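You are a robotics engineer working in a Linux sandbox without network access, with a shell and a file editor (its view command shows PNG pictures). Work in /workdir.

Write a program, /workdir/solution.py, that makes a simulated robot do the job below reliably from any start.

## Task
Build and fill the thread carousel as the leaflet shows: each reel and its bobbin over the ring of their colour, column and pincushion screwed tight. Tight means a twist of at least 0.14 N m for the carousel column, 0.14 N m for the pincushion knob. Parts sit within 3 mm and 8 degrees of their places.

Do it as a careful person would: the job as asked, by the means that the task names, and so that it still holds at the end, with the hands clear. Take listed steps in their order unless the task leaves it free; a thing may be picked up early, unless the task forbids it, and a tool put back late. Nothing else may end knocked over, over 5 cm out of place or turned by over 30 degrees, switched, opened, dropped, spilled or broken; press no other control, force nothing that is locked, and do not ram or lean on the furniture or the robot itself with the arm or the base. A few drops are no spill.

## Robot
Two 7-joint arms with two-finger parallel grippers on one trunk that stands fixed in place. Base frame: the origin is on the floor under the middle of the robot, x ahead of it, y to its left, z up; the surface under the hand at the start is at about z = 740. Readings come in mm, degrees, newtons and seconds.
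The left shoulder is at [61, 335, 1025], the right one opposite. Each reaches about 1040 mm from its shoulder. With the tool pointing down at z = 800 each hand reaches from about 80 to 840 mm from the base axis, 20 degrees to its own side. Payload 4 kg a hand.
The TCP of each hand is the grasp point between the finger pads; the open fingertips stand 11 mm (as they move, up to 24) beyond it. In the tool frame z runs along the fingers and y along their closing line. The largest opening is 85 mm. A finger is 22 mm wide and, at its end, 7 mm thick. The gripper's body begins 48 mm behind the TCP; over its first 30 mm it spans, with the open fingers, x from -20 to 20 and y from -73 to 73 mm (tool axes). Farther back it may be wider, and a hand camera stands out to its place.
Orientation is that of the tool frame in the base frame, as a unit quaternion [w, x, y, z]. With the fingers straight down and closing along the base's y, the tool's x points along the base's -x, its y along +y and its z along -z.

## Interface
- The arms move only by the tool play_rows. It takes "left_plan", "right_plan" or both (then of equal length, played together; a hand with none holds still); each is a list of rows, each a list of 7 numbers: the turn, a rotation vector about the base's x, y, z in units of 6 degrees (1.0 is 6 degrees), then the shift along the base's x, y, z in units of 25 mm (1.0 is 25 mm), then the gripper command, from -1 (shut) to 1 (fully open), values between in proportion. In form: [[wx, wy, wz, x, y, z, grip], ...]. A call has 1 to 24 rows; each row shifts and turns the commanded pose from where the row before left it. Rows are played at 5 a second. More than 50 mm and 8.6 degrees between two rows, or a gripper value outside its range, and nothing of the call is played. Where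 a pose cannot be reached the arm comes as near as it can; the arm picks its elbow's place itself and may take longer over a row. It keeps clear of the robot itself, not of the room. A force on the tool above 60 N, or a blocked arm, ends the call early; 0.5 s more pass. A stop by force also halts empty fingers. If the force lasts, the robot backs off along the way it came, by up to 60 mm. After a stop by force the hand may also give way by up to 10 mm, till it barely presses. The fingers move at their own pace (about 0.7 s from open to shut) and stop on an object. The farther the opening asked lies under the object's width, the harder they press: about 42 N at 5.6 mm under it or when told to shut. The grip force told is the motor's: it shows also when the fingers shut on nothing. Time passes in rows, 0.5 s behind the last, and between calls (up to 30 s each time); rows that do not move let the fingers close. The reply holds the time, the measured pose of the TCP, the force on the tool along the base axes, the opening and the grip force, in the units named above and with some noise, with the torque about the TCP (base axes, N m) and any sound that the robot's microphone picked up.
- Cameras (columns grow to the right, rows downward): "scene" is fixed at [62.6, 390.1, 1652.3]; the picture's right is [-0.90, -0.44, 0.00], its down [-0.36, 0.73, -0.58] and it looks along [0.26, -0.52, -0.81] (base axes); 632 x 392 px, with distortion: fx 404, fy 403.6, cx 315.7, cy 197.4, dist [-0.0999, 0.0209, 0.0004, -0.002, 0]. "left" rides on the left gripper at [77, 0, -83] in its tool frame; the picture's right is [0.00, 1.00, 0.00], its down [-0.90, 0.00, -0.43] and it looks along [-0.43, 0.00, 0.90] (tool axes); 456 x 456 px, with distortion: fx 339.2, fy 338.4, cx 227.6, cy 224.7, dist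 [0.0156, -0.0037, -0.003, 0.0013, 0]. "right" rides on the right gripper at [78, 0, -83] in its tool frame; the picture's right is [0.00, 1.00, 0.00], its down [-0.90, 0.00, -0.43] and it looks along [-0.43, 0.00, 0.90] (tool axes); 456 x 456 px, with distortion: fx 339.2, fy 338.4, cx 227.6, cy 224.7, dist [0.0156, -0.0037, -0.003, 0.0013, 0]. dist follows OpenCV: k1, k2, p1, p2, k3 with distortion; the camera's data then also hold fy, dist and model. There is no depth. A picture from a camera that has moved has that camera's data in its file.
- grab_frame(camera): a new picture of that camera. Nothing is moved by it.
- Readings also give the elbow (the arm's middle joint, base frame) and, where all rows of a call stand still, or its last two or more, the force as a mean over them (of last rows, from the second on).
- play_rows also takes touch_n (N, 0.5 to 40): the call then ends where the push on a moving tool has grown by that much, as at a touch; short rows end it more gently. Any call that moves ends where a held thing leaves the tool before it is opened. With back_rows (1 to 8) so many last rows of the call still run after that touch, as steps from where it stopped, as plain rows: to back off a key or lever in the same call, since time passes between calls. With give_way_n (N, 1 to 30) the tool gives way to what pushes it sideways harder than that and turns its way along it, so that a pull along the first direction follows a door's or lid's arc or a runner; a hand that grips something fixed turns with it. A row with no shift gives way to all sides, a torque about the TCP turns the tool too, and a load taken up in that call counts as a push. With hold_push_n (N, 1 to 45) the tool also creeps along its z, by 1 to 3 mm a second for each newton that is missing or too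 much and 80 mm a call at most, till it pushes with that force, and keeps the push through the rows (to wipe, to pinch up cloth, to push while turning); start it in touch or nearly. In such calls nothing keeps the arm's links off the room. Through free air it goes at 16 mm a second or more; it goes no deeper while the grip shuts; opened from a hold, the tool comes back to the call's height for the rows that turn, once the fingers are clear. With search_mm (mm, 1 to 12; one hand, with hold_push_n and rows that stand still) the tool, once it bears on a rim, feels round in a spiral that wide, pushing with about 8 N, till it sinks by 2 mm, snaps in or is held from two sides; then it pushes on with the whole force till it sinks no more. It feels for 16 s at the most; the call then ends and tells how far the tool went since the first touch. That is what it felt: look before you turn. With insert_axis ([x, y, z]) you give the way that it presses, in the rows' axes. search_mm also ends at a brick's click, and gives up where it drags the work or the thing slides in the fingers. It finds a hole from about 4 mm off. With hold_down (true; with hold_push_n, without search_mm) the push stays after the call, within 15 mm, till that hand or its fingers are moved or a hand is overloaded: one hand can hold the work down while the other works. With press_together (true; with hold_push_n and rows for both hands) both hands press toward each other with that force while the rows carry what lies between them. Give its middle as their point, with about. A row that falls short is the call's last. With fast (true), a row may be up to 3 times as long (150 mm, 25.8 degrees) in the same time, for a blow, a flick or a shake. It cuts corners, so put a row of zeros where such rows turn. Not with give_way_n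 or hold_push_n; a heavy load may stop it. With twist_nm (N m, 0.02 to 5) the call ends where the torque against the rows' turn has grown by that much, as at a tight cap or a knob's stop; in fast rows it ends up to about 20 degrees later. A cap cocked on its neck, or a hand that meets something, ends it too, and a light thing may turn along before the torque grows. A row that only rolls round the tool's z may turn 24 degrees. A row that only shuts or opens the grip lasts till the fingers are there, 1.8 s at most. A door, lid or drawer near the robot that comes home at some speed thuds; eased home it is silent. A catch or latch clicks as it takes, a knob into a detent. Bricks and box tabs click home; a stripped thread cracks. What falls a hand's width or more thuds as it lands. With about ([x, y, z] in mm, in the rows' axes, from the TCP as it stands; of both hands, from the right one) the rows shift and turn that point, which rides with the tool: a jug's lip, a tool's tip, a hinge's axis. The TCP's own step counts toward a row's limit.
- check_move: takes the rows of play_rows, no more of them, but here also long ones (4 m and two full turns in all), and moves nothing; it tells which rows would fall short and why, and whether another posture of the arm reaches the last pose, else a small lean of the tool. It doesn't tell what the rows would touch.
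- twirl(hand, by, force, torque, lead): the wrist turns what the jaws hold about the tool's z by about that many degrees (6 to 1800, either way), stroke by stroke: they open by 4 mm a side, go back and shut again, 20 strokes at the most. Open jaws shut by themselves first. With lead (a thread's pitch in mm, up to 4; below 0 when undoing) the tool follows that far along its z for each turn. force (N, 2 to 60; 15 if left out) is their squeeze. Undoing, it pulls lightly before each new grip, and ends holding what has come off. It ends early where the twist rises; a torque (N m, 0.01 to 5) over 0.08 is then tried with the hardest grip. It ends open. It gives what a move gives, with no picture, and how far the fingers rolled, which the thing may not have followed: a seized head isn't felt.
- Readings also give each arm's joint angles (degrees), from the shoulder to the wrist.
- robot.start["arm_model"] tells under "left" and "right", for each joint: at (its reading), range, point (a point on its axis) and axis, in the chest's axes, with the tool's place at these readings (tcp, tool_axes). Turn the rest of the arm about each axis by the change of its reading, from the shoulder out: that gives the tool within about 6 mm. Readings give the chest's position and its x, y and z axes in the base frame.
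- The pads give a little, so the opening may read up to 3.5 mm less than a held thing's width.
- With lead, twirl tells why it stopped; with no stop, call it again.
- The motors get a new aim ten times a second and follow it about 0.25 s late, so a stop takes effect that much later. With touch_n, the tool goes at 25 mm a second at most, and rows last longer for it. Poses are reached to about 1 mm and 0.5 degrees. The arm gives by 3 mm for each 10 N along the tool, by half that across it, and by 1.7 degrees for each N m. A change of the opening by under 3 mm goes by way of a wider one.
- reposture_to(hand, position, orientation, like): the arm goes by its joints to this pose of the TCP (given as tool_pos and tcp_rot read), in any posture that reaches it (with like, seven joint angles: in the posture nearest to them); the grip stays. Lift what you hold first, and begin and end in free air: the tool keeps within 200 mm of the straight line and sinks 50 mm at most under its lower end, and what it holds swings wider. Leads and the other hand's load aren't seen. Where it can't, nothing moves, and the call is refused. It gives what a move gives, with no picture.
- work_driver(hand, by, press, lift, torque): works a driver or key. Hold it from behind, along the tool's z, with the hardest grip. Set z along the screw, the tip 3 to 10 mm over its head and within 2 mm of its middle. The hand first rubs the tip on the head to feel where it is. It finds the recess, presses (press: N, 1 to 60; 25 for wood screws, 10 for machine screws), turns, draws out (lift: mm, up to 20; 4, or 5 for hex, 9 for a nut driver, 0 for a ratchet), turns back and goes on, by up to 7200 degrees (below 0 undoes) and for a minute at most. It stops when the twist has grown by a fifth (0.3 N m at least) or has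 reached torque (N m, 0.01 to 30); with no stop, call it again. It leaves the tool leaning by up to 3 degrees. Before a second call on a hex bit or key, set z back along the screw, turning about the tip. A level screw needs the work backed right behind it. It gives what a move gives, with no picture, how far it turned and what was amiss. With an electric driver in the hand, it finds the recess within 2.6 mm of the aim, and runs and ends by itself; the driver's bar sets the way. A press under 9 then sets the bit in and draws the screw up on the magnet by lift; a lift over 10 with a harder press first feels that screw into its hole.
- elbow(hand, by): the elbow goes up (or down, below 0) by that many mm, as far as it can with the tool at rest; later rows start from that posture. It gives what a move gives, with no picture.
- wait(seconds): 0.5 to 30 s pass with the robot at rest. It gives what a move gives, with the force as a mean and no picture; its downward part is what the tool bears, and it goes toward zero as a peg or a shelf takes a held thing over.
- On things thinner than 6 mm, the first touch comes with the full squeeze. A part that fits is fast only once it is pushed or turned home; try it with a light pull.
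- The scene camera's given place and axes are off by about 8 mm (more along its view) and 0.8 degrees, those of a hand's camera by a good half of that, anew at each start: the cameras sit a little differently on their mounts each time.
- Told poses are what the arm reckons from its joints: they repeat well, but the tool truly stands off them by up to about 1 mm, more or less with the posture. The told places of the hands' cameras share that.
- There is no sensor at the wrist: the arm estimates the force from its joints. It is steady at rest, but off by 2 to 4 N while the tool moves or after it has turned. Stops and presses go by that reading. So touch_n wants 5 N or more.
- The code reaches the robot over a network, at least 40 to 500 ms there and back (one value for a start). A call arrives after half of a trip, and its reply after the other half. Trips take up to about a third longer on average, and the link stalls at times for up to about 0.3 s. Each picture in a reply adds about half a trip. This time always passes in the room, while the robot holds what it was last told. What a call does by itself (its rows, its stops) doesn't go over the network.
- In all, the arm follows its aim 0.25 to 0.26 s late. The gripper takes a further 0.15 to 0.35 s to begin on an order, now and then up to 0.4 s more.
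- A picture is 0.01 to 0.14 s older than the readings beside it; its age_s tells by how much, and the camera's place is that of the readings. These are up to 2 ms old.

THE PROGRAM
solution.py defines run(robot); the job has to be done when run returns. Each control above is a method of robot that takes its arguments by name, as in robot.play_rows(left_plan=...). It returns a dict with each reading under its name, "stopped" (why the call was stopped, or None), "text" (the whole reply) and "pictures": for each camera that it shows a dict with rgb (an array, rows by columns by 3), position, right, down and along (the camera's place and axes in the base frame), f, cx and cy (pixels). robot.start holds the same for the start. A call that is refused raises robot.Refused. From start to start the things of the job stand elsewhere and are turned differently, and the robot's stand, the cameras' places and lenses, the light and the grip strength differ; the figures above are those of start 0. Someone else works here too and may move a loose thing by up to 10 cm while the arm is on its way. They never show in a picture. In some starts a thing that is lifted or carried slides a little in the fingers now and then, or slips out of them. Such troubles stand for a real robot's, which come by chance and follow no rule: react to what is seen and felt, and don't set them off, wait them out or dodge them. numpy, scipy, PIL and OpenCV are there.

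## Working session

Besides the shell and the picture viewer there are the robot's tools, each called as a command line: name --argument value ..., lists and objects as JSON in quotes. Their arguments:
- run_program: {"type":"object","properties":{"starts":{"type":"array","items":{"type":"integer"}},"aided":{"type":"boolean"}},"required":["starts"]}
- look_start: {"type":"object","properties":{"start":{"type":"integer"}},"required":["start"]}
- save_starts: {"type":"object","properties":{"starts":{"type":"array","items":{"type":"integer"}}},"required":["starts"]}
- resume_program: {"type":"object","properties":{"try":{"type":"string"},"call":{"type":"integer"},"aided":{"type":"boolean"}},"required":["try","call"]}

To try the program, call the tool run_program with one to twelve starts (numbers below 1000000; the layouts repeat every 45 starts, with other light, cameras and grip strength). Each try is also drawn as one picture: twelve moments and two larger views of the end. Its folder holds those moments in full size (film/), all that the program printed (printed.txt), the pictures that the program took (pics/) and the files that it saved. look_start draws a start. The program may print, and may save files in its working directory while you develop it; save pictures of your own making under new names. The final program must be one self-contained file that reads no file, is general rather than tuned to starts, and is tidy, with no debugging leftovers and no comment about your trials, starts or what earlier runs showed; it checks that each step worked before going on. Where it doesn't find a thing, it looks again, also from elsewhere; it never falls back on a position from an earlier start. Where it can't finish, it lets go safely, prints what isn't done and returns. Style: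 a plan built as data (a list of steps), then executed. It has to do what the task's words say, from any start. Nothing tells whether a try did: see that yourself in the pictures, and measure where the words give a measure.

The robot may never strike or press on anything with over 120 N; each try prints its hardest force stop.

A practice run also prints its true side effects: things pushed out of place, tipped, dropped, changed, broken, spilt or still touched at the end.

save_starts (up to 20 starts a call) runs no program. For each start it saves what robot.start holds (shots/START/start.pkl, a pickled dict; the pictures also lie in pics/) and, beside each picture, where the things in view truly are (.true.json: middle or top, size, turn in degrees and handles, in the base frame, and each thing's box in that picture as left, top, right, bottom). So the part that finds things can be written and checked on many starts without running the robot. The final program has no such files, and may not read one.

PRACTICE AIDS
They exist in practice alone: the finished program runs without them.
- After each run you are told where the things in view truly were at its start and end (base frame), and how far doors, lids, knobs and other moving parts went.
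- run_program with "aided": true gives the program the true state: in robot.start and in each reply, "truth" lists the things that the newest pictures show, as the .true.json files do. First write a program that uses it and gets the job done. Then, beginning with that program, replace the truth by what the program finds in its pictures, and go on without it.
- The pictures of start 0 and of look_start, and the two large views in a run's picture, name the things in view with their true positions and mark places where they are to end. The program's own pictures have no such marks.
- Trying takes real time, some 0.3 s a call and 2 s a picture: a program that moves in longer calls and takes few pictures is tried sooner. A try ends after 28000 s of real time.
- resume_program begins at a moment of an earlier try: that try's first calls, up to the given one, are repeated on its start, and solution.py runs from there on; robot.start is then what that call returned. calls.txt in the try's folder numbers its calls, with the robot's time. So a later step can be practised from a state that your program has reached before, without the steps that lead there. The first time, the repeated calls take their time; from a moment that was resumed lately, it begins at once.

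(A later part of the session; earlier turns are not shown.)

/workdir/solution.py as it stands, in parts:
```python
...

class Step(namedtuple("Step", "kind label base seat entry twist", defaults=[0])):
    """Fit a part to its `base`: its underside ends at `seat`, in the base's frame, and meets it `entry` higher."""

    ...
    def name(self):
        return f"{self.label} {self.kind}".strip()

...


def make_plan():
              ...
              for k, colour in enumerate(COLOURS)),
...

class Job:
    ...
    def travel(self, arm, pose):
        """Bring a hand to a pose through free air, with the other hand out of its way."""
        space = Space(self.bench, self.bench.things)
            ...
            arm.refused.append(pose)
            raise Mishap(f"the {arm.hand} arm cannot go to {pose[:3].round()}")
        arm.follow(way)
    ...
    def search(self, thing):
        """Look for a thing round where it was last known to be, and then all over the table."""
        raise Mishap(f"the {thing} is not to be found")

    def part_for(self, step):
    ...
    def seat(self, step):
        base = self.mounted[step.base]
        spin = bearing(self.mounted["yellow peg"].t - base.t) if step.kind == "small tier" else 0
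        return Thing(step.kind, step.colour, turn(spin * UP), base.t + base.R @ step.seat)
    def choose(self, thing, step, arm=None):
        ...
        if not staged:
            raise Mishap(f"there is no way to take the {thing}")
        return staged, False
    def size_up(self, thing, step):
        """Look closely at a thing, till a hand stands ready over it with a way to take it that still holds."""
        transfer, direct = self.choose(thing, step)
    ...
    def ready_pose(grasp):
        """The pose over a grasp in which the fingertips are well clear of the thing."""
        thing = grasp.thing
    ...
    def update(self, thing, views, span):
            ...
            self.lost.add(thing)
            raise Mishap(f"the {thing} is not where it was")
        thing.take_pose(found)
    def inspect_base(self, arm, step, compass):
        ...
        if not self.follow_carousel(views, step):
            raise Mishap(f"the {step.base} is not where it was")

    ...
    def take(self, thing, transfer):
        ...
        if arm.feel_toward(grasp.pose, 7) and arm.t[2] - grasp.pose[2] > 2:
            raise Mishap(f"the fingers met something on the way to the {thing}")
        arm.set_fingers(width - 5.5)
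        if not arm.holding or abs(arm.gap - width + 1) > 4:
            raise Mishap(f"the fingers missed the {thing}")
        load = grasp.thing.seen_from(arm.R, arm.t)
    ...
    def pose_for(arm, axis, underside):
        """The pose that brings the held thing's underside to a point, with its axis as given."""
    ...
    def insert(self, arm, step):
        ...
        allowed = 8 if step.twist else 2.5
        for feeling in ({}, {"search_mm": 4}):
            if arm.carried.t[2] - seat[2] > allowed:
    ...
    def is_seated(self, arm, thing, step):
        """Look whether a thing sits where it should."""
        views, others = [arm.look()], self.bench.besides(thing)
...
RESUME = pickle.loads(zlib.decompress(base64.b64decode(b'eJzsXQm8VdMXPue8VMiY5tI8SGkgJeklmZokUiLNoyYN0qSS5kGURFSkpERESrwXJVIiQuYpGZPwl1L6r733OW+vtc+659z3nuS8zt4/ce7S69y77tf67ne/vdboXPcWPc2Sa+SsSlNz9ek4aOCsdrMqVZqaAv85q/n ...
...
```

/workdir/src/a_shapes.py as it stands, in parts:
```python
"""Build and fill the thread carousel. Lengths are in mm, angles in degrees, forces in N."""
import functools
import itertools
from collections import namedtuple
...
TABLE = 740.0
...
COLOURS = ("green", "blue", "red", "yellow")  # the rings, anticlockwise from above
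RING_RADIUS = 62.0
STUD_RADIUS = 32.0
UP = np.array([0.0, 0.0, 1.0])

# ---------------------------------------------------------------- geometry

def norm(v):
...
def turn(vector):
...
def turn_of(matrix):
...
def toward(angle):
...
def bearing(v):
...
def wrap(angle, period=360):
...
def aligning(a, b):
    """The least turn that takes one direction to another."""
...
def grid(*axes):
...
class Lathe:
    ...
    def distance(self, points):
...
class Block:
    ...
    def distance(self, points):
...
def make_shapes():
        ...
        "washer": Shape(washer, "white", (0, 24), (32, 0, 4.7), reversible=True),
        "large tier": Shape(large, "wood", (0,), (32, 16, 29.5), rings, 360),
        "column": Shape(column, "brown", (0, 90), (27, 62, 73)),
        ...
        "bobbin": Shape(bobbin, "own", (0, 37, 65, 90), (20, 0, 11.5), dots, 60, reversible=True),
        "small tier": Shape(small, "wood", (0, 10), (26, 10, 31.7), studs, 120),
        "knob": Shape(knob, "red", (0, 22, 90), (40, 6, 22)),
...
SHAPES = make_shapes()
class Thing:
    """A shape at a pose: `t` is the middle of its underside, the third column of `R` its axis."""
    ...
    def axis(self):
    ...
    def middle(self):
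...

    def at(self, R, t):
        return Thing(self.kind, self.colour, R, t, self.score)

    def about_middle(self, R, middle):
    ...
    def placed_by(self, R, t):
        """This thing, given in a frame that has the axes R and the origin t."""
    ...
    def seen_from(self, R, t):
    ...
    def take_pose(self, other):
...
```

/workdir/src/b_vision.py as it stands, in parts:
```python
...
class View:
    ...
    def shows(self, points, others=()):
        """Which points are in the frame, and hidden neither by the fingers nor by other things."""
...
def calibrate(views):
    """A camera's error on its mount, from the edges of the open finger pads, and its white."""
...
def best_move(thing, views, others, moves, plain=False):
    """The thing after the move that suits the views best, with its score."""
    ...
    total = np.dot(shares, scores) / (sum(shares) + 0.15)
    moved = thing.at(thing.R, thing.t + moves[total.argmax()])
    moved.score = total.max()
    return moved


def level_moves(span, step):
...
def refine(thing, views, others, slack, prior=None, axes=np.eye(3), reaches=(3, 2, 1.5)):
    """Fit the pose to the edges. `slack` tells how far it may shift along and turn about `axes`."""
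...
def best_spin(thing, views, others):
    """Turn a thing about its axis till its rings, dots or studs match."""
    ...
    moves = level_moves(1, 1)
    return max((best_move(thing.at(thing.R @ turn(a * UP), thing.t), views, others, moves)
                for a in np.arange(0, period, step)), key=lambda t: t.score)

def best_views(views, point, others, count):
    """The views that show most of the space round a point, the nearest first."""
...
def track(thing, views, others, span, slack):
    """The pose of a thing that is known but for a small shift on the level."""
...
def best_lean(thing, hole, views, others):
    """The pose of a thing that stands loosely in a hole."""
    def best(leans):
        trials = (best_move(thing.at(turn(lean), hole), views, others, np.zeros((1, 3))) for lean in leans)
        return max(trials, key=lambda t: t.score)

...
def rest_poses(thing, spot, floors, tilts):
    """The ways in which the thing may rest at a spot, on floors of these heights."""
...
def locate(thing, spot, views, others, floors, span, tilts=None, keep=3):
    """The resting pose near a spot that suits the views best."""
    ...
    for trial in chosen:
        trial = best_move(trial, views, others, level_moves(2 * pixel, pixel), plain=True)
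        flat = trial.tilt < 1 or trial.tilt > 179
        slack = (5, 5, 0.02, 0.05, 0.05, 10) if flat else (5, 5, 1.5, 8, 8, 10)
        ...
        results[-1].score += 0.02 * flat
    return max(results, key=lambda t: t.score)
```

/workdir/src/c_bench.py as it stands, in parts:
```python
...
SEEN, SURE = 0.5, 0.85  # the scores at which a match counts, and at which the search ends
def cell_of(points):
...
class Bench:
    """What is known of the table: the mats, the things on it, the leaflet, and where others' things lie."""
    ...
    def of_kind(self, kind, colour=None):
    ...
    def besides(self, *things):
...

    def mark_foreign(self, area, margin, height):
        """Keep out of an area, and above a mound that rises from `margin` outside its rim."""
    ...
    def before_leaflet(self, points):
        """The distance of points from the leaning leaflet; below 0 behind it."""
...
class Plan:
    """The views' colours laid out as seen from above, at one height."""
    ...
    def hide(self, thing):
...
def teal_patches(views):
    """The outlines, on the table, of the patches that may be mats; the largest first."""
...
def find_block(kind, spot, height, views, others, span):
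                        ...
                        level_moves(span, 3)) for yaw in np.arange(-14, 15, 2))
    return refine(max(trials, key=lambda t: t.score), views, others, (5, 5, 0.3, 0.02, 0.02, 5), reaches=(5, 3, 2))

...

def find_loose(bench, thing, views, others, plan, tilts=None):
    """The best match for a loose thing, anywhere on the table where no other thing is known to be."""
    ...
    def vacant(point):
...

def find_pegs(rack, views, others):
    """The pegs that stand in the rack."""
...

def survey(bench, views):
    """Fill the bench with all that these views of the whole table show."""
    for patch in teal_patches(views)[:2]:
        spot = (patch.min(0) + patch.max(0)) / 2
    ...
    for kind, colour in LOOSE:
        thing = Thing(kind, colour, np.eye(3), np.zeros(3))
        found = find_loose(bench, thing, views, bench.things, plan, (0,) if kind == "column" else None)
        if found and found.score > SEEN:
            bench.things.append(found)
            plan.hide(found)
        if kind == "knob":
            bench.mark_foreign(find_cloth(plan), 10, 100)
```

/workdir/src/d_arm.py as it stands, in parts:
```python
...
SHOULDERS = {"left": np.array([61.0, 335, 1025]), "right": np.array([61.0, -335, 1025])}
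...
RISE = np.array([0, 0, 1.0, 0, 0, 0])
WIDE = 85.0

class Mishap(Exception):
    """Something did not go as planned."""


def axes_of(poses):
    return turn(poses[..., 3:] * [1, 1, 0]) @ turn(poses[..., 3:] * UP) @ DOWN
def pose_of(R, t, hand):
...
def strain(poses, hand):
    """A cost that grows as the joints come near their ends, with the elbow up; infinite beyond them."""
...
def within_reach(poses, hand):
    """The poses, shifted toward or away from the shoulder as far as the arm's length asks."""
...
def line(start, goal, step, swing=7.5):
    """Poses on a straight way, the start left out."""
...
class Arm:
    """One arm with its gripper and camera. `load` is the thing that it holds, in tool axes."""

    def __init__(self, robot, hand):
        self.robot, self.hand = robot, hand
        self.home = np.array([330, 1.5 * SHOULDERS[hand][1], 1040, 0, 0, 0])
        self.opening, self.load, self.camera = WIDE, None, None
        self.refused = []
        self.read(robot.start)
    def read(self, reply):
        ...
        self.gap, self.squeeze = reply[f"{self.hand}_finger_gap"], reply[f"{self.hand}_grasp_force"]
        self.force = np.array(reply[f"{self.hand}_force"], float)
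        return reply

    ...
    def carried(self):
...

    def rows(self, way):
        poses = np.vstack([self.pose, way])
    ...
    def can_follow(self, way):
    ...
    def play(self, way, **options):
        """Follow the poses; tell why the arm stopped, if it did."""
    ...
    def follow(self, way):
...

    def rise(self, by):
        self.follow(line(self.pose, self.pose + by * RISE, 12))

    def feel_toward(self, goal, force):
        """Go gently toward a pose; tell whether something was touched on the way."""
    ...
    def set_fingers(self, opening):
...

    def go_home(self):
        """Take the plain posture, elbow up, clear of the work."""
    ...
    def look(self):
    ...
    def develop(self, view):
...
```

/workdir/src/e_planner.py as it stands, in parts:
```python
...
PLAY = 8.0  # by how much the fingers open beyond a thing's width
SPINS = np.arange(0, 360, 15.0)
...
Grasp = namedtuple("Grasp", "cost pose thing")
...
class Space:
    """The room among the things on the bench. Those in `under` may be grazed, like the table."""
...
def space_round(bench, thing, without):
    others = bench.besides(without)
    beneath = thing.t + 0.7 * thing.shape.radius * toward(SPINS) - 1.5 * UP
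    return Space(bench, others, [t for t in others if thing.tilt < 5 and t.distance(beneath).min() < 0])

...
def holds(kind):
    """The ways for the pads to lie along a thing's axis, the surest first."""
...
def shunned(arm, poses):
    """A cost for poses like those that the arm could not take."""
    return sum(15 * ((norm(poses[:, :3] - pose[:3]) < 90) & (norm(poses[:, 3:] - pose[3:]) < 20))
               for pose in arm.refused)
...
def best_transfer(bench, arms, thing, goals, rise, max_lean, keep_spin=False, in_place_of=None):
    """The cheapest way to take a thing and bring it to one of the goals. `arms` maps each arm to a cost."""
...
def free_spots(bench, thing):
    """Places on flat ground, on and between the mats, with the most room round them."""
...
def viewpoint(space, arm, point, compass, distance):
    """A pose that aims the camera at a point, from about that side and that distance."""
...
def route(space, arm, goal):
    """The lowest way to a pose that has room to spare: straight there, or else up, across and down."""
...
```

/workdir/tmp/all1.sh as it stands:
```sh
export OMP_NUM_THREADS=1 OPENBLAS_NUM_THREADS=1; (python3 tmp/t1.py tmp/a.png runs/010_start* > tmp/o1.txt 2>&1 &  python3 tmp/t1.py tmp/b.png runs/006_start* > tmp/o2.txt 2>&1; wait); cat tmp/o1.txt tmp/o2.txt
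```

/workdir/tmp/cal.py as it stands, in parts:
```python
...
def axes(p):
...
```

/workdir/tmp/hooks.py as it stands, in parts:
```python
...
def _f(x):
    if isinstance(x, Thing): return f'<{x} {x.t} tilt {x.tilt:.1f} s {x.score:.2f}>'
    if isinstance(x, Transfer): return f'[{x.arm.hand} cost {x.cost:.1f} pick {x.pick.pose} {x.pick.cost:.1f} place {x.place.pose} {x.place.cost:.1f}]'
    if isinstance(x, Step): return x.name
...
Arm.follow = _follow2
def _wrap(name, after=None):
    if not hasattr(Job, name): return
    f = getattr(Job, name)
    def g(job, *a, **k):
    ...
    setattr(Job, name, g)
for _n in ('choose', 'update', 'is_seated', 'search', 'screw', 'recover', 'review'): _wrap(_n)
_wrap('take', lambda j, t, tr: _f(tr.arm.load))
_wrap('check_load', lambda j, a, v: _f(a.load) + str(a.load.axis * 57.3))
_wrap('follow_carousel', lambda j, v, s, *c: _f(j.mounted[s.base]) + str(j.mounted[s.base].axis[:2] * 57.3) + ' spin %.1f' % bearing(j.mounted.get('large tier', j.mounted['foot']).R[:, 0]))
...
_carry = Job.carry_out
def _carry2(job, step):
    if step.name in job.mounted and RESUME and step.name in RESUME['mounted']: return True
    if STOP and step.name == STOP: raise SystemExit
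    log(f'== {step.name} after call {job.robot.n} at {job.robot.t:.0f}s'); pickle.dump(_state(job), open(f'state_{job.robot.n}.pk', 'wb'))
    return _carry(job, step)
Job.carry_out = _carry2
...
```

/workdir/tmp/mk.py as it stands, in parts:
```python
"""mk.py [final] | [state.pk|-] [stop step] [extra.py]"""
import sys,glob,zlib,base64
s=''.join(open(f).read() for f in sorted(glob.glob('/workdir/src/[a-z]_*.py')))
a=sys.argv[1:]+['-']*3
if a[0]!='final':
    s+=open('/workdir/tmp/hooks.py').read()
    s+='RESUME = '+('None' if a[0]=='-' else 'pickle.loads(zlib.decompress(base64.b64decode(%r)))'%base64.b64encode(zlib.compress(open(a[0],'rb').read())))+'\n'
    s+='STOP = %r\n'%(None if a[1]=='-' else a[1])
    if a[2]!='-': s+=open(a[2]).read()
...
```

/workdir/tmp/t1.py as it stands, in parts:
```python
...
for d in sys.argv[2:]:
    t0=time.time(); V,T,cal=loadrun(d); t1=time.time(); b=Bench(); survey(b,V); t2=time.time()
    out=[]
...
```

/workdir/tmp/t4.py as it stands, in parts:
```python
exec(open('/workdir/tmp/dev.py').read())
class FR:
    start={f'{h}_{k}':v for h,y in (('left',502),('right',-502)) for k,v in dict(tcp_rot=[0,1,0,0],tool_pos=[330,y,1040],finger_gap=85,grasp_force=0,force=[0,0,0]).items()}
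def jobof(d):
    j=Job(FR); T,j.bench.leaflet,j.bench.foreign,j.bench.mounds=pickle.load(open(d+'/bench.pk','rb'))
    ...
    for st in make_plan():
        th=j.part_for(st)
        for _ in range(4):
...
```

View /workdir/tmp/b.png

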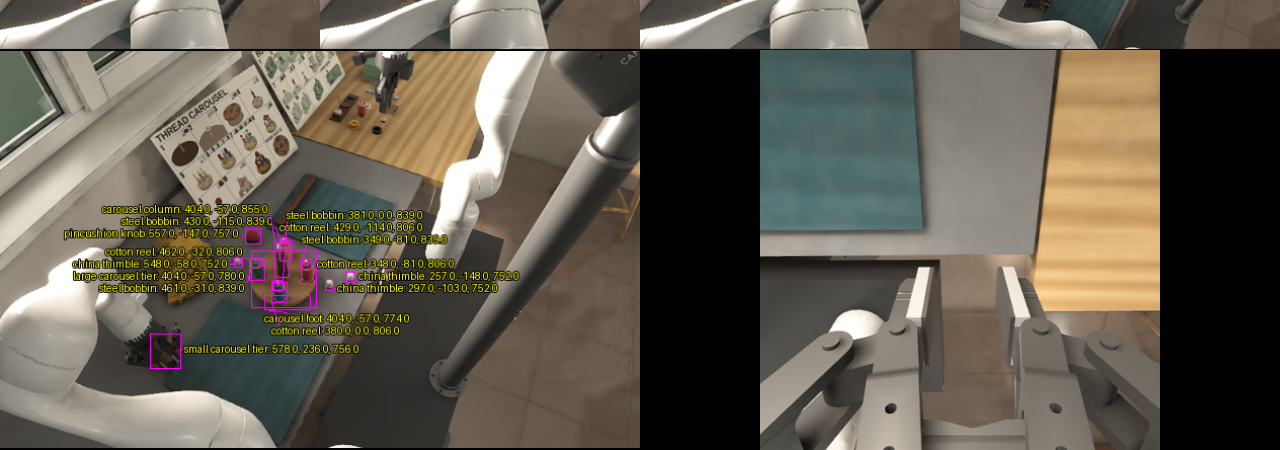

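```bash
cd /workdir; cat > src/f_job.py <<'E'


# ---------------------------------------------------------------- the job

TWIST = 0.25  # N m, for the column and the knob
PITCH = 1.5
ATTEMPTS = 10


class Step(namedtuple("Step", "kind label base seat entry twist", defaults=[0])):
    """Fit a part to its `base`: its underside ends at `seat`, in the base's frame, and meets it `entry` higher."""

    @property
    def name(self):
        return f"{self.label} {self.kind}".strip()

    @property
    def colour(self):
        return self.label if SHAPES[self.kind].paint == "own" else None


def make_plan():
    """The leaflet's steps, in their order. The foot stays where it stands."""
    return [Step("washer", "", "foot", 20 * UP, 48),
            Step("large tier", "", "foot", 24.6 * UP, 43.4),
            Step("column", "", "foot", 55 * UP, 13, TWIST),
            *(Step("peg", colour, "large tier", RING_RADIUS * toward(90 * k) + 3.4 * UP, 10.6)
              for k, colour in enumerate(COLOURS)),
            *(Step("reel", colour, f"{colour} peg", 10.6 * UP, 73.4) for colour in COLOURS),
            *(Step("bobbin", colour, f"{colour} peg", 64.6 * UP, 19.4) for colour in COLOURS),
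            Step("small tier", "", "column", 73 * UP, 45.5),
            Step("knob", "", "column", 106 * UP, 12.5, TWIST),
            *(Step("thimble", label, "small tier", (STUD_RADIUS + 0.7) * toward(120 * k) + 8 * UP, 15)
              for k, label in enumerate(("first", "second", "third")))]


def ready_pose(grasp):
    """The pose over a grasp in which the fingertips are well clear of the thing."""
    thing = grasp.thing
    top = (thing.shape.bodies[0].skin[0] @ thing.R[2]).max() + thing.t[2]
    return grasp.pose + (top + 22 - grasp.pose[2] - 24 * axes_of(grasp.pose)[2, 2]) * RISE


def best_of(things):
    return max(things, key=lambda thing: thing.score, default=None)


class Job:
    def __init__(self, robot):
        self.robot, self.bench = robot, Bench()
        self.arms = [Arm(robot, "right"), Arm(robot, "left")]
        self.troubles = (Mishap, robot.Refused)
        self.rows = [300, 450, 590]
        self.mounted = {}
        self.carousel_in_doubt = False

    # ------------------------------------------------------------ getting about

    @property
    def space(self):
        return Space(self.bench, self.bench.things)

    def travel(self, arm, pose):
        """Bring a hand to a pose through free air, with the other hand out of its way."""
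        for other in self.arms:
            if other is not arm:
                self.park(other)
        way = route(self.space, arm, pose)
        if not arm.can_follow(way):
            arm.refused.append(pose)
            raise Mishap(f"the {arm.hand} arm cannot go to {pose[:3].round()}")
        arm.follow(way)

    def park(self, arm):
        if norm(arm.pose - arm.home) > 20:
            arm.play(route(self.space, arm, arm.home))
            arm.go_home()

    def look_at(self, arm, point, compass, distance):
        self.travel(arm, viewpoint(self.space, arm, point, compass, distance))
        arm.open_wide()
        return arm.look()

    def look_round(self, point, sides, distance):
        """Views of a point from the nearer hand; `sides` count from the way in which that arm reaches out."""
        arm = min(self.arms, key=lambda a: abs(norm((point - SHOULDERS[a.hand])[:2]) - 400))
        return [self.look_at(arm, point, bearing(point - SHOULDERS[arm.hand]) + side, distance) for side in sides]

    # ------------------------------------------------------------ finding things

    def sweep(self, arm, rows):
        """Views from above of the arm's half of the table, with the camera over these rows."""
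        views, columns = [], np.sign(arm.home[1]) * np.array([390, 130])
        arm.open_wide()
        for k, x in enumerate(rows):
            for y in columns[::(-1) ** k]:
                arm.play(line(arm.pose, np.array([x - 65, y, 977, 0, -8, 0]), 42))
                views.append(arm.look())
        return views

    def survey(self):
        """Calibrate the cameras and find all that stands on the table."""
        views = []
        for arm in self.arms:
            arm.go_home()
        for arm in self.arms:
            seen = self.sweep(arm, self.rows[:3])
            arm.camera = calibrate(seen)
            views += [arm.develop(view) for view in seen]
            far = max((patch[:, 0].max() + 40 for patch in teal_patches(views)[:1]), default=0)
            if far > 620:
                self.rows[3:] = [min(far, 780)]
            views += self.sweep(arm, self.rows[3:])
            arm.play(line(arm.pose, arm.home, 42))
        self.bench = read_bench(views)
        self.mounted["foot"] = self.part("foot")
        if self.mounted["foot"] not in self.bench.things:
            self.search(self.mounted["foot"])

    def part(self, kind, colour=None):
        """A loose part of this kind, the nearest to the table's middle. It may yet have to be found."""
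        unseen = Thing(kind, colour, np.eye(3), (450, 0, TABLE))
        loose = [t for t in self.bench.of_kind(kind, colour) if t not in self.mounted.values()]
        return min(loose, key=lambda t: norm(t.t - unseen.t), default=unseen)

    def search(self, thing, step=None):
        """Look for a thing round where it was last known to be, and then all over the table."""
        bench, spot = self.bench, np.r_[thing.middle[:2], TABLE + 15]
        views = self.look_round(spot, (-70, 70), 270)
        found = find_loose(bench, thing, views, Plan(views, TABLE + 16, bench.things))
        if step and best_of(found + [thing.at(thing.R, thing.t, 0)]).score < SURE:
            found += find_fallen(bench, thing, views) + [self.threaded(thing, step, views)]
        if not found or best_of(found).score < 0.72:
            views = []
            for arm in self.arms:
                self.park(arm)
            for arm in self.arms:
                views += self.sweep(arm, self.rows)
                arm.play(line(arm.pose, arm.home, 42))
            found += find_loose(bench, thing, views, Plan(views, TABLE + 16, bench.things))
        if not found or best_of(found).score < SEEN:
            raise Mishap(f"the {thing} is not to be found")
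        thing.take_pose(best_of(found))
        bench.things.append(thing)

    def threaded(self, thing, step, views):
        """The best match for a thing that is on its base, at any height."""
        seat, others = self.seat(step), self.bench.besides(thing)
        if thing.kind == "peg":
            return best_lean(seat, seat.t, views, others)
        moves = grid([-1, 0, 1], [-1, 0, 1], np.arange(0, step.entry + 2))
        trial = best_spin(best_move(seat, views, others, moves, plain=True), views, others)
        return refine(trial, views, others, (1, 1, 0.7, 1, 1, 5))

    def update(self, thing, step, views, span):
        """Correct a thing's pose from close views, the last of which must still show it."""
        others = self.bench.besides(thing)
        slack = (3, 3, 0.02, 0.05, 0.05, 10) if thing.tilt < 0.5 else (3, 3, 0.5, 1, 1, 10)
        found = [track(thing, views, others, span, slack)]
        if thing.kind != "peg" or thing.tilt > 20:
            floors = self.bench.floors(thing.middle, thing.shape.radius + 8, thing)
            found.append(locate(thing, thing.middle, views, others, floors, span, keep=5))
        if norm((thing.t - self.seat(step).t)[:2]) < 20:
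            found.append(self.threaded(thing, step, views))
        found = best_of(found)
        if found.score < SEEN or score(found, views[-1:], others) < SEEN - 0.1:
            self.bench.things.remove(thing)
            raise Mishap(f"the {thing} is not where it was")
        thing.take_pose(found)

    @property
    def disc(self):
        """The part by which the carousel's place and turn are best told."""
        return self.mounted.get("large tier", self.mounted["foot"])

    def move_carousel(self, found):
        centre, shift = self.disc.t, (found.t - self.disc.t) * [1, 1, 0]
        spin = turn(turn_of(found.R @ self.disc.R.T) * UP)
        for thing in self.mounted.values():
            R = spin if thing.kind in ("large tier", "peg", "reel", "bobbin") else np.eye(3)
            thing.take_pose(thing.at(R @ thing.R, centre + shift + R @ (thing.t - centre)))

    def follow_carousel(self, views, step):
        """Bring the carousel, and above all the base of this step, up to date; tell whether that base shows."""
        found = track(self.disc, views, self.bench.besides(self.disc), 8, (4, 4, 0.2, 0.1, 0.1, 5))
        if found.score > SEEN:
            self.move_carousel(found)
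        base = self.mounted[step.base]
        if base.kind not in ("foot", "large tier"):
            others = self.bench.besides(base)
            found = (best_lean(base, base.t, views, others) if base.kind == "peg" else
                     track(base, views, others, 3, (1, 1, 0.1, 0.3, 0.3, 8)))
            if found.score > SEEN:
                base.take_pose(found)
        return found.score > SEEN

    def insist_on_base(self, views, step):
        if not self.follow_carousel(views, step):
            self.carousel_in_doubt = True
            raise Mishap(f"the {step.base} is not where it was")

    def find_carousel(self):
        """Find the carousel anew, after it may have been shifted or spun."""
        views, others = self.look_round(self.disc.t, (-60, 60), 320), self.bench.besides(*self.mounted.values())
        found = best_of(best_move(self.disc.at(self.disc.R, self.disc.t + shift), views, others,
                                  level_moves(20, 2), plain=True) for shift in level_moves(120, 40))
        found = refine(best_spin(found, views, others), views, others, (4, 4, 0.2, 0.1, 0.1, 5))
        if found.score < SEEN - 0.1:
            raise Mishap("the carousel is not to be found")
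        self.move_carousel(found)
        if "small tier" in self.mounted:
            tier = self.mounted["small tier"]
            turns = (tier.at(turn(a * UP) @ tier.R, tier.t) for a in range(-60, 60, 4))
            tier.take_pose(best_of(best_move(trial, views, self.bench.besides(tier), level_moves(2, 1))
                                   for trial in turns))
        self.carousel_in_doubt = False

    # ------------------------------------------------------------ planning a step

    def seat(self, step):
        """The step's part as it should sit; the small tier with a stud toward the yellow ring."""
        base = self.mounted[step.base]
        spin = bearing(self.mounted["yellow peg"].t - base.t) if step.kind == "small tier" else 0
        return Thing(step.kind, step.colour, turn(spin * UP), base.t + base.R @ step.seat)

    def over_seat(self, thing, step):
        """How far over its seat a thing stands; infinite unless it is upright and in line with the seat."""
        offset = thing.t - self.seat(step).t
        return offset[2] if norm(offset[:2]) < 3 and thing.tilt < 7 and offset[2] > -4 else np.inf

    def choose(self, thing, step, arm=None):
        """How to bring a thing straight to its seat, or else to a free spot from where that can be done."""
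        arms = {a: 0 if arm in (a, None) else 4 for a in self.arms}
        max_lean = 0 if step.twist else 66 if step.kind == "peg" else 30

        def onward(source, arms):
            return best_transfer(self.bench, arms, source, [self.seat(step)], step.entry + 10, max_lean,
                                 step.kind == "small tier", thing)

        direct = onward(thing, arms)
        if direct and direct.cost < 25:
            return direct, True
        spots = free_spots(self.bench, thing)
        upright = [thing.at(np.eye(3), spot) for spot in spots if step.kind != "peg"]
        goals = [goal for goal in upright if onward(goal, dict.fromkeys(self.arms, 0))]
        staged = goals and best_transfer(self.bench, arms, thing, goals, 30, 74)
        if direct and not (staged and staged.cost < direct.cost):
            return direct, True
        if not staged:
            lying = [pose for spot in spots[:4] for pose in rest_poses(thing, spot, [spot[2]], [90])
                     if abs(pose.axis[1]) > 0.95]
            staged = best_transfer(self.bench, arms, thing, lying, 30, 180)
        if not staged:
            raise Mishap(f"there is no way to take the {thing}")
        return staged, False

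    def size_up(self, thing, step):
        """Look closely at a thing, till a hand stands ready over it with a way to take it that still holds."""
        transfer, direct = self.choose(thing, step)
        arm, views = None, []
        for _ in range(5):
            if transfer.arm is not arm:
                arm, compass = transfer.arm, transfer.pick.pose[5]
                if "tier" in step.kind:
                    mouth = self.seat(step).t + step.entry * UP
                    self.insist_on_base([self.look_at(arm, mouth, transfer.place.pose[5] + side, 160)
                                         for side in (60, 0)], step)
                compass += 70 if compass < bearing(thing.t - SHOULDERS[arm.hand]) else -70
                views = [self.look_at(arm, thing.middle, compass, 150 + thing.size)]
            else:
                self.travel(arm, ready_pose(transfer.pick))
                views.append(arm.look())
            self.update(thing, step, views[-3:], 14 if len(views) == 1 else 5)
            transfer, direct = self.choose(thing, step, arm)
            if len(views) > 1 and transfer.arm is arm and norm(ready_pose(transfer.pick) - arm.pose) < 25:
                break
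        return transfer, direct

    # ------------------------------------------------------------ handling things

    def grip(self, thing, transfer):
        arm, grasp = transfer.arm, transfer.pick
        width, ready = thing.shape.grip[0], ready_pose(grasp)
        if norm(ready - arm.pose) > 25:
            self.travel(arm, ready)
        arm.set_fingers(width + PLAY)
        arm.source = grasp
        arm.follow(line(arm.pose, ready - 14 * RISE, 8))
        if arm.feel_toward(grasp.pose, 7) and arm.t[2] - grasp.pose[2] > 2:
            raise Mishap(f"the fingers met something on the way to the {thing}")
        arm.set_fingers(width - 5.5)
        if not arm.holding or abs(arm.gap - width + 1) > 4:
            raise Mishap(f"the fingers missed the {thing}")
        load = grasp.thing.seen_from(arm.R, arm.t)
        arm.load = load.about_middle(aligning(load.axis, load.axis * [1, 0, 1]) @ load.R, load.middle * [1, 0, 1])
        self.bench.things.remove(thing)

    def take_aim(self, transfer, step):
        """Hover over the seat; look at the held thing and, from two sides, at what it goes onto."""
        arm, seat, radius = transfer.arm, transfer.place.thing.t, transfer.place.thing.shape.radius
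        blind = "tier" in step.kind
        hover = transfer.place.pose + (step.entry + 15 + (0 if blind else radius * 130 / (77 - radius))) * RISE
        turns = turn(np.array([[55], [-55], [35], [-35]]) * UP)
        aside = pose_of(turns @ axes_of(hover), seat + turns @ (hover[:3] - seat), arm.hand)
        costs = strain(aside, arm.hand) + shunned(arm, aside) + (aside[:, 5] - hover[5]) ** 2 / 1e4 + [0, 0, 1, 1]
        views = []
        for pose in [hover] if blind or costs.min() > 4 else [aside[costs.argmin()], hover]:
            self.travel(arm, within_reach(pose[None], arm.hand)[0])
            views.append(arm.look())
        arm.check_load(views[-1])
        for view in views:
            view.load = arm.load.placed_by(view.tool_R, view.tool_t)
        if not blind:
            self.insist_on_base(views, step)

    def insert(self, arm, step):
        """Lower the held thing onto its base, feeling for the hole if need be; tell whether it went on."""
        base = self.mounted[step.base]
        seat, mouth = self.seat(step).t, base.t + base.R @ (step.seat + step.entry * UP)
        arm.follow(line(arm.pose, arm.pose_for(UP, mouth + 6 * UP), 10))
        if not arm.feel_toward(arm.pose_for(UP, mouth - 6 * UP), 6):
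            arm.feel_toward(arm.pose_for(UP, seat - 2.5 * UP), 6)
        home = 8 if step.twist else 2.5
        for feeling in ({}, {"search_mm": 4}):
            if arm.carried.t[2] - seat[2] > home:
                arm.play(np.tile(arm.pose, (10, 1)), hold_push_n=8, insert_axis=[0, 0, -1], **feeling)
        return arm.carried.t[2] - seat[2] < np.clip(step.entry - 10, home + 1, 15)

    def fit(self, transfer, step):
        for _ in range(3):
            self.take_aim(transfer, step)
            if self.insert(transfer.arm, step):
                return
        raise Mishap(f"the {step.name} does not go on")

    def screw(self, arm, step):
        """Screw the held thing down; tell whether it took the twist."""
        for _ in range(4):
            reply = arm.read(self.robot.twirl(hand=arm.hand, by=1800, force=25, torque=step.twist, lead=PITCH))
            if reply["stopped"]:
                return "torque asked for" in reply["stopped"]
        return False

    def set_down(self, transfer):
        arm, goal = transfer.arm, transfer.place.thing
        self.travel(arm, transfer.place.pose + 30 * RISE)
        arm.check_load(arm.look())
        arm.follow(line(arm.pose, arm.pose_for(goal.axis, goal.t + 10 * UP), 8))
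        arm.feel_toward(arm.pose_for(goal.axis, goal.t - 4 * UP), 5)

    def let_go(self, arm, thing):
        thing.take_pose(arm.carried)
        self.bench.things.append(thing)
        arm.load = arm.source = None
        arm.set_fingers(thing.shape.grip[0] + PLAY)
        arm.play(within_reach(line(arm.pose, ready_pose(Grasp(0, arm.pose, thing)), 10), arm.hand))

    def is_seated(self, arm, thing, step):
        """Look whether a thing sits where it should."""
        views = [arm.look()]
        self.follow_carousel(views, step)
        found = self.threaded(thing, step, views)
        thing.take_pose(found)
        self.carousel_in_doubt = found.score < SEEN
        return found.score > SEEN and self.over_seat(found, step) < 2.5

    def recover(self, thing):
        """Put back what a hand still holds, and take the hands away."""
        for arm in self.arms:
            if arm.source:
                arm.set_fingers(arm.opening)
                if arm.load and arm.holding:
                    self.put_back(arm, thing)
                else:
                    if arm.load:
                        thing.take_pose(arm.carried)
                    arm.load = arm.source = None
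                    arm.set_fingers(max(arm.gap, thing.shape.grip[0]) + PLAY)
                    arm.play(within_reach(line(arm.pose, arm.pose + 40 * RISE, 10), arm.hand))
            self.park(arm)

    def put_back(self, arm, thing):
        try:
            self.travel(arm, ready_pose(arm.source))
            goal = arm.source.pose - 3 * RISE
        except self.troubles:
            goal = arm.pose + (TABLE - arm.t[2]) * RISE
        if not arm.holding:
            raise Mishap(f"the {thing} slipped out of the fingers")
        arm.feel_toward(goal, 6)
        self.let_go(arm, thing)

    # ------------------------------------------------------------ the steps

    def attempt(self, thing, step):
        """Bring a thing one move nearer to its seat; tell whether it sits there now."""
        if self.carousel_in_doubt:
            self.find_carousel()
        if thing not in self.bench.things:
            self.search(thing, step)
        transfer, direct = self.size_up(thing, step)
        arm, height = transfer.arm, self.over_seat(thing, step)
        if height < 2.5 and not step.twist:
            return True
        self.grip(thing, transfer)
        if not (step.twist and height < 8):
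            if arm.feel_toward(arm.pose + 20 * RISE, 14):
                raise Mishap(f"the {thing} does not come up")
            if not direct:
                self.set_down(transfer)
                self.let_go(arm, thing)
                return False
            self.fit(transfer, step)
        tight = not step.twist or self.screw(arm, step)
        self.let_go(arm, thing)
        return self.is_seated(arm, thing, step) and tight

    def carry_out(self, step, thing):
        troubled = False
        for _ in range(ATTEMPTS):
            try:
                if troubled:
                    self.recover(thing)
                troubled = False
                if self.attempt(thing, step):
                    self.mounted[step.name] = thing
                    return
            except self.troubles as trouble:
                print(f"{step.name}: {trouble}")
                troubled = True
        self.recover(thing)
        raise Mishap(f"the {step.name} could not be fitted")

    def review(self, plan):
        """Look the carousel over; return the steps, with their things, whose parts do not show in their places."""
        views = self.look_round(self.disc.t + 80 * UP, (-100, 0, 100), 260)
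        self.follow_carousel(views, plan[-1])
        outer = [(step, self.mounted[step.name]) for step in plan if step.kind in ("reel", "bobbin", "thimble")]
        return [(step, thing) for step, thing in outer
                if best_move(thing, views, self.bench.besides(thing), level_moves(2, 1)).score < SEEN]


def run(robot):
    job, plan = Job(robot), make_plan()
    try:
        job.survey()
        for step in plan:
            job.carry_out(step, job.part(step.kind, step.colour))
        for step, thing in job.review(plan):
            del job.mounted[step.name]
            job.carry_out(step, thing)
    except job.troubles as trouble:
        print(f"Stopped: {trouble}.")
    for arm in job.arms:
        with contextlib.suppress(*job.troubles):
            job.park(arm)
    missing = [step.name for step in plan if step.name not in job.mounted]
    print("Not done: " + ", ".join(missing) if missing else "The carousel is built and filled.")
E
python3 - <<'E'
p='src/a_shapes.py'; s=open(p).read()
s=s.replace('import functools\n','import contextlib\nimport functools\n')
s=s.replace('''    def at(self, R, t):
        return Thing(self.kind, self.colour, R, t, self.score)''','''    def at(self, R, t, score=None):
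        return Thing(self.kind, self.colour, R, t, self.score if score is None else score)''')
open(p,'w').write(s)

p='src/b_vision.py'; s=open(p).read()
s=s.replace('''    moved = thing.at(thing.R, thing.t + moves[total.argmax()])
    moved.score = total.max()
    return moved
''','''    return thing.at(thing.R, thing.t + moves[total.argmax()], total.max())


def score(thing, views, others):
    return best_move(thing, views, others, np.zeros((1, 3))).score


def best_of(things):
    return max(things, key=lambda thing: thing.score)
''')
s=s.replace('''    return max((best_move(thing.at(thing.R @ turn(a * UP), thing.t), views, others, moves)
                for a in np.arange(0, period, step)), key=lambda t: t.score)''','''    return best_of(best_move(thing.at(thing.R @ turn(a * UP), thing.t), views, others, moves)
                   for a in wrap(np.arange(0, period, step), period))''')
s=s.replace('''        trials = (best_move(thing.at(turn(lean), hole), views, others, np.zeros((1, 3))) for lean in leans)
        return max(trials, key=lambda t: t.score)''','''        return best_of(best_move(thing.at(turn(lean), hole), views, others, np.zeros((1, 3))) for lean in leans)''')
s=s.replace('    return max(results, key=lambda t: t.score)','    return best_of(results)')
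s=s.replace('''        trial = best_move(trial, views, others, level_moves(2 * pixel, pixel), plain=True)
''','''        if 85 < trial.tilt < 100 and thing.shape.height > 80:
            trial = best_move(trial, views, others, np.arange(-45, 45)[:, None] * trial.axis, plain=True)
        trial = best_move(trial, views, others, level_moves(2 * pixel, pixel), plain=True)
''')
open(p,'w').write(s)

p='src/c_bench.py'; s=open(p).read()
s=s.replace('''    def mark_foreign(''','''    def vacant(self, point):
        return (not self.foreign[cell_of(point)] and self.before_leaflet(point) > 8
                and all(t.distance(point) > 2 for t in self.things))

    def mark_foreign(''')
s=s.replace("    return refine(max(trials, key=lambda t: t.score), views","    return refine(best_of(trials), views")
a=s.index('def find_loose'); b=s.index('def find_pegs')
s=s[:a]+'''def find_loose(bench, thing, views, plan):
    """Matches for a loose thing, on the table and the mats, where no other thing is known to be."""
    shape, found = thing.shape, []
    paint = thing.colour or {"white": "speck"}.get(shape.paint, shape.paint)
    spots = plan.spots(paint, max(shape.radius, 8), 60) + (TABLE + 10) * UP
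    for spot in itertools.islice(filter(bench.vacant, spots), 8):
        near = best_views(views, spot, bench.things, 3)
        if near:
            match = locate(thing, spot, near, bench.things, bench.floors(spot, shape.radius + 8), 10 + thing.size / 4)
            if bench.vacant(match.middle):
                found.append(match)
        if found and found[-1].score > SURE:
            break
    return found


def find_fallen(bench, thing, views):
    """Matches for a thing below where it was last known to be, also on top of other things."""
    matches = (locate(thing, spot, views, bench.things, bench.floors(spot, 25), 22, keep=2)
               for spot in thing.middle + level_moves(40, 40))
    return [match for match in matches if bench.vacant(match.middle)]


'''+s[b:]
s=s.replace('''def survey(bench, views):
    """Fill the bench with all that these views of the whole table show."""
    for patch in teal_patches(views)[:2]:''','''def read_bench(views):
    """All that these views of the whole table show."""
    bench, patches = Bench(), teal_patches(views)[:2]
    if not patches:
        raise Mishap("the mats are not to be found")
    for patch in patches:''')
s=s.replace('''        thing = Thing(kind, colour, np.eye(3), np.zeros(3))
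        found = find_loose(bench, thing, views, bench.things, plan, (0,) if kind == "column" else None)
        if found and found.score > SEEN:
            bench.things.append(found)
            plan.hide(found)
''','''        thing = Thing(kind, colour, np.eye(3), np.zeros(3))
        found = best_of([thing, *find_loose(bench, thing, views, plan)])
        if found.score > SEEN:
            bench.things.append(found)
            plan.hide(found)
''')
s=s.rstrip('\n')+'\n    return bench\n'
open(p,'w').write(s)

p='src/d_arm.py'; s=open(p).read()
mis='''class Mishap(Exception):
    """Something did not go as planned."""


'''
s=s.replace(mis,'')
s=s.replace('''    """One arm with its gripper and camera. `load` is the thing that it holds, in tool axes."""''','''    """One arm with its gripper and camera.

    `load` is the thing that it holds, in tool axes, and `source` the grasp by which it takes it.
    """''')
s=s.replace('''        self.opening, self.load, self.camera = WIDE, None, None
''','''        self.opening, self.load, self.source, self.camera = WIDE, None, None, None
''')
s=s.replace('''        self.force = np.array(reply[f"{self.hand}_force"], float)
''','')
s=s.replace('''    def rise(self, by):
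        self.follow(line(self.pose, self.pose + by * RISE, 12))

''','')
s=s.replace('''    def go_home(self):''','''    def open_wide(self):
        if self.opening < WIDE:
            self.set_fingers(WIDE)

    def go_home(self):''')
s=s.replace('''    def rows(self, way):''','''    def pose_for(self, axis, underside):
        """The pose that brings the held thing's underside to a point, with its axis as given."""
        R = aligning(self.carried.axis, axis) @ self.R
        return pose_of(R, underside - R @ self.load.t, self.hand)

    def rows(self, way):''')
s+='''
    def check_load(self, view):
        """See how the thing sits in the fingers: as it was taken, or slid and swung between the pads."""
        R, t = view.tool_R, view.tool_t
        held, pads = self.load.placed_by(R, t), t + 12 * R[:, 2]
        firm = refine(held, [view], (), (1.2, 0.5, 0.4, 0.4, 1.2, 3), axes=R)
        moves = grid(np.arange(-9, 10), [0], np.arange(-6, 15)) @ R.T
        swung = (held.seen_from(np.eye(3), pads).placed_by(turn(a * R[:, 1]), pads) for a in range(-24, 25, 4))
        slid = refine(best_of(best_move(trial, [view], (), moves) for trial in swung), [view], (),
                      (3, 0.5, 3, 0.4, 5, 3), axes=R)
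        found = slid if slid.score > firm.score + 0.08 else firm
        if found.score > SEEN:
            self.load = found.seen_from(R, t)
'''
open(p,'w').write(s)
p='src/a_shapes.py'; s=open(p).read()
s=s.replace('''# ---------------------------------------------------------------- geometry
''',mis+'''# ---------------------------------------------------------------- geometry
''')
open(p,'w').write(s)

p='src/e_planner.py'; s=open(p).read()
s=s.replace('''    beneath = thing.t + 0.7 * thing.shape.radius * toward(SPINS) - 1.5 * UP
    return Space(bench, others, [t for t in others if thing.tilt < 5 and t.distance(beneath).min() < 0])''','''    skin = thing.shape.bodies[0].skin[0] @ thing.R.T + thing.t
    beneath = skin[skin[:, 2] < skin[:, 2].min() + 1.5] - 3 * UP
    return Space(bench, others, [t for t in others if t.distance(beneath).min() < -0.7])''')
s=s.replace("(norm(poses[:, :3] - pose[:3]) < 90)","(norm(poses[:, :2] - pose[:2]) < 40)")
open(p,'w').write(s)

p='src/f_job.py'; s=open(p).read()
s=s.replace('''def best_of(things):
    return max(things, key=lambda thing: thing.score, default=None)


''','')
s=s.replace('''        found = find_loose(bench, thing, views, Plan(views, TABLE + 16, bench.things))
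        if step and best_of(found + [thing.at(thing.R, thing.t, 0)]).score < SURE:''','''        found = [thing.at(thing.R, thing.t, 0), *find_loose(bench, thing, views, Plan(views, TABLE + 16, bench.things))]
        if step and best_of(found).score < SURE:''').replace("if not found or best_of","if best_of")
open(p,'w').write(s)

p='tmp/hooks.py'; s=open(p).read()
s=s.replace("def _wrap(name, after=None):\n    if not hasattr(Job, name): return\n    f = getattr(Job, name)","def _wrap(name, after=None, Job=Job):\n    f = getattr(Job, name)")
s=s.replace("for _n in ('choose', 'update', 'is_seated', 'search', 'screw', 'recover', 'review'): _wrap(_n)","for _n in ('choose', 'update', 'is_seated', 'search', 'screw', 'recover', 'review', 'find_carousel'): _wrap(_n)")
s=s.replace("_wrap('take', lambda j, t, tr: _f(tr.arm.load))","_wrap('grip', lambda j, t, tr: _f(tr.arm.load))")
s=s.replace("_wrap('check_load', lambda j, a, v: _f(a.load) + str(a.load.axis * 57.3))","_wrap('check_load', lambda a, v: _f(a.load) + str(a.load.axis * 57.3), Arm)")
s=s.replace("def _carry2(job, step):\n    if step.name in job.mounted and RESUME and step.name in RESUME['mounted']: return True","def _carry2(job, step, thing):\n    if step.name in job.mounted and RESUME and step.name in RESUME['mounted']: return True").replace("return _carry(job, step)","return _carry(job, step, thing)")
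s=s.replace("    if isinstance(x, Transfer): return","    if isinstance(x, Transfer): return")
open(p,'w').write(s)
p='tmp/t1.py'; s=open(p).read()
s=s.replace("b=Bench(); survey(b,V)","b=read_bench(V)")
open(p,'w').write(s)
p='tmp/t4.py'; s=open(p).read()
s=s.replace("j.part_for(st)","j.part(st.kind,st.colour)").replace("class FR:\n","class FR:\n    Refused=KeyError\n")
open(p,'w').write(s)
E
python3 tmp/mk.py runs/015_start0/state_295.pk; head -3 runs/015_start0/calls.txt; tail -2 runs/015_start0/calls.txt
```

```text
1 9.7 s reposture_to
2 15.9 s reposture_to
3 17.2 s play_rows
417 694.9 s play_rows
418 696.1 s play_rows
```

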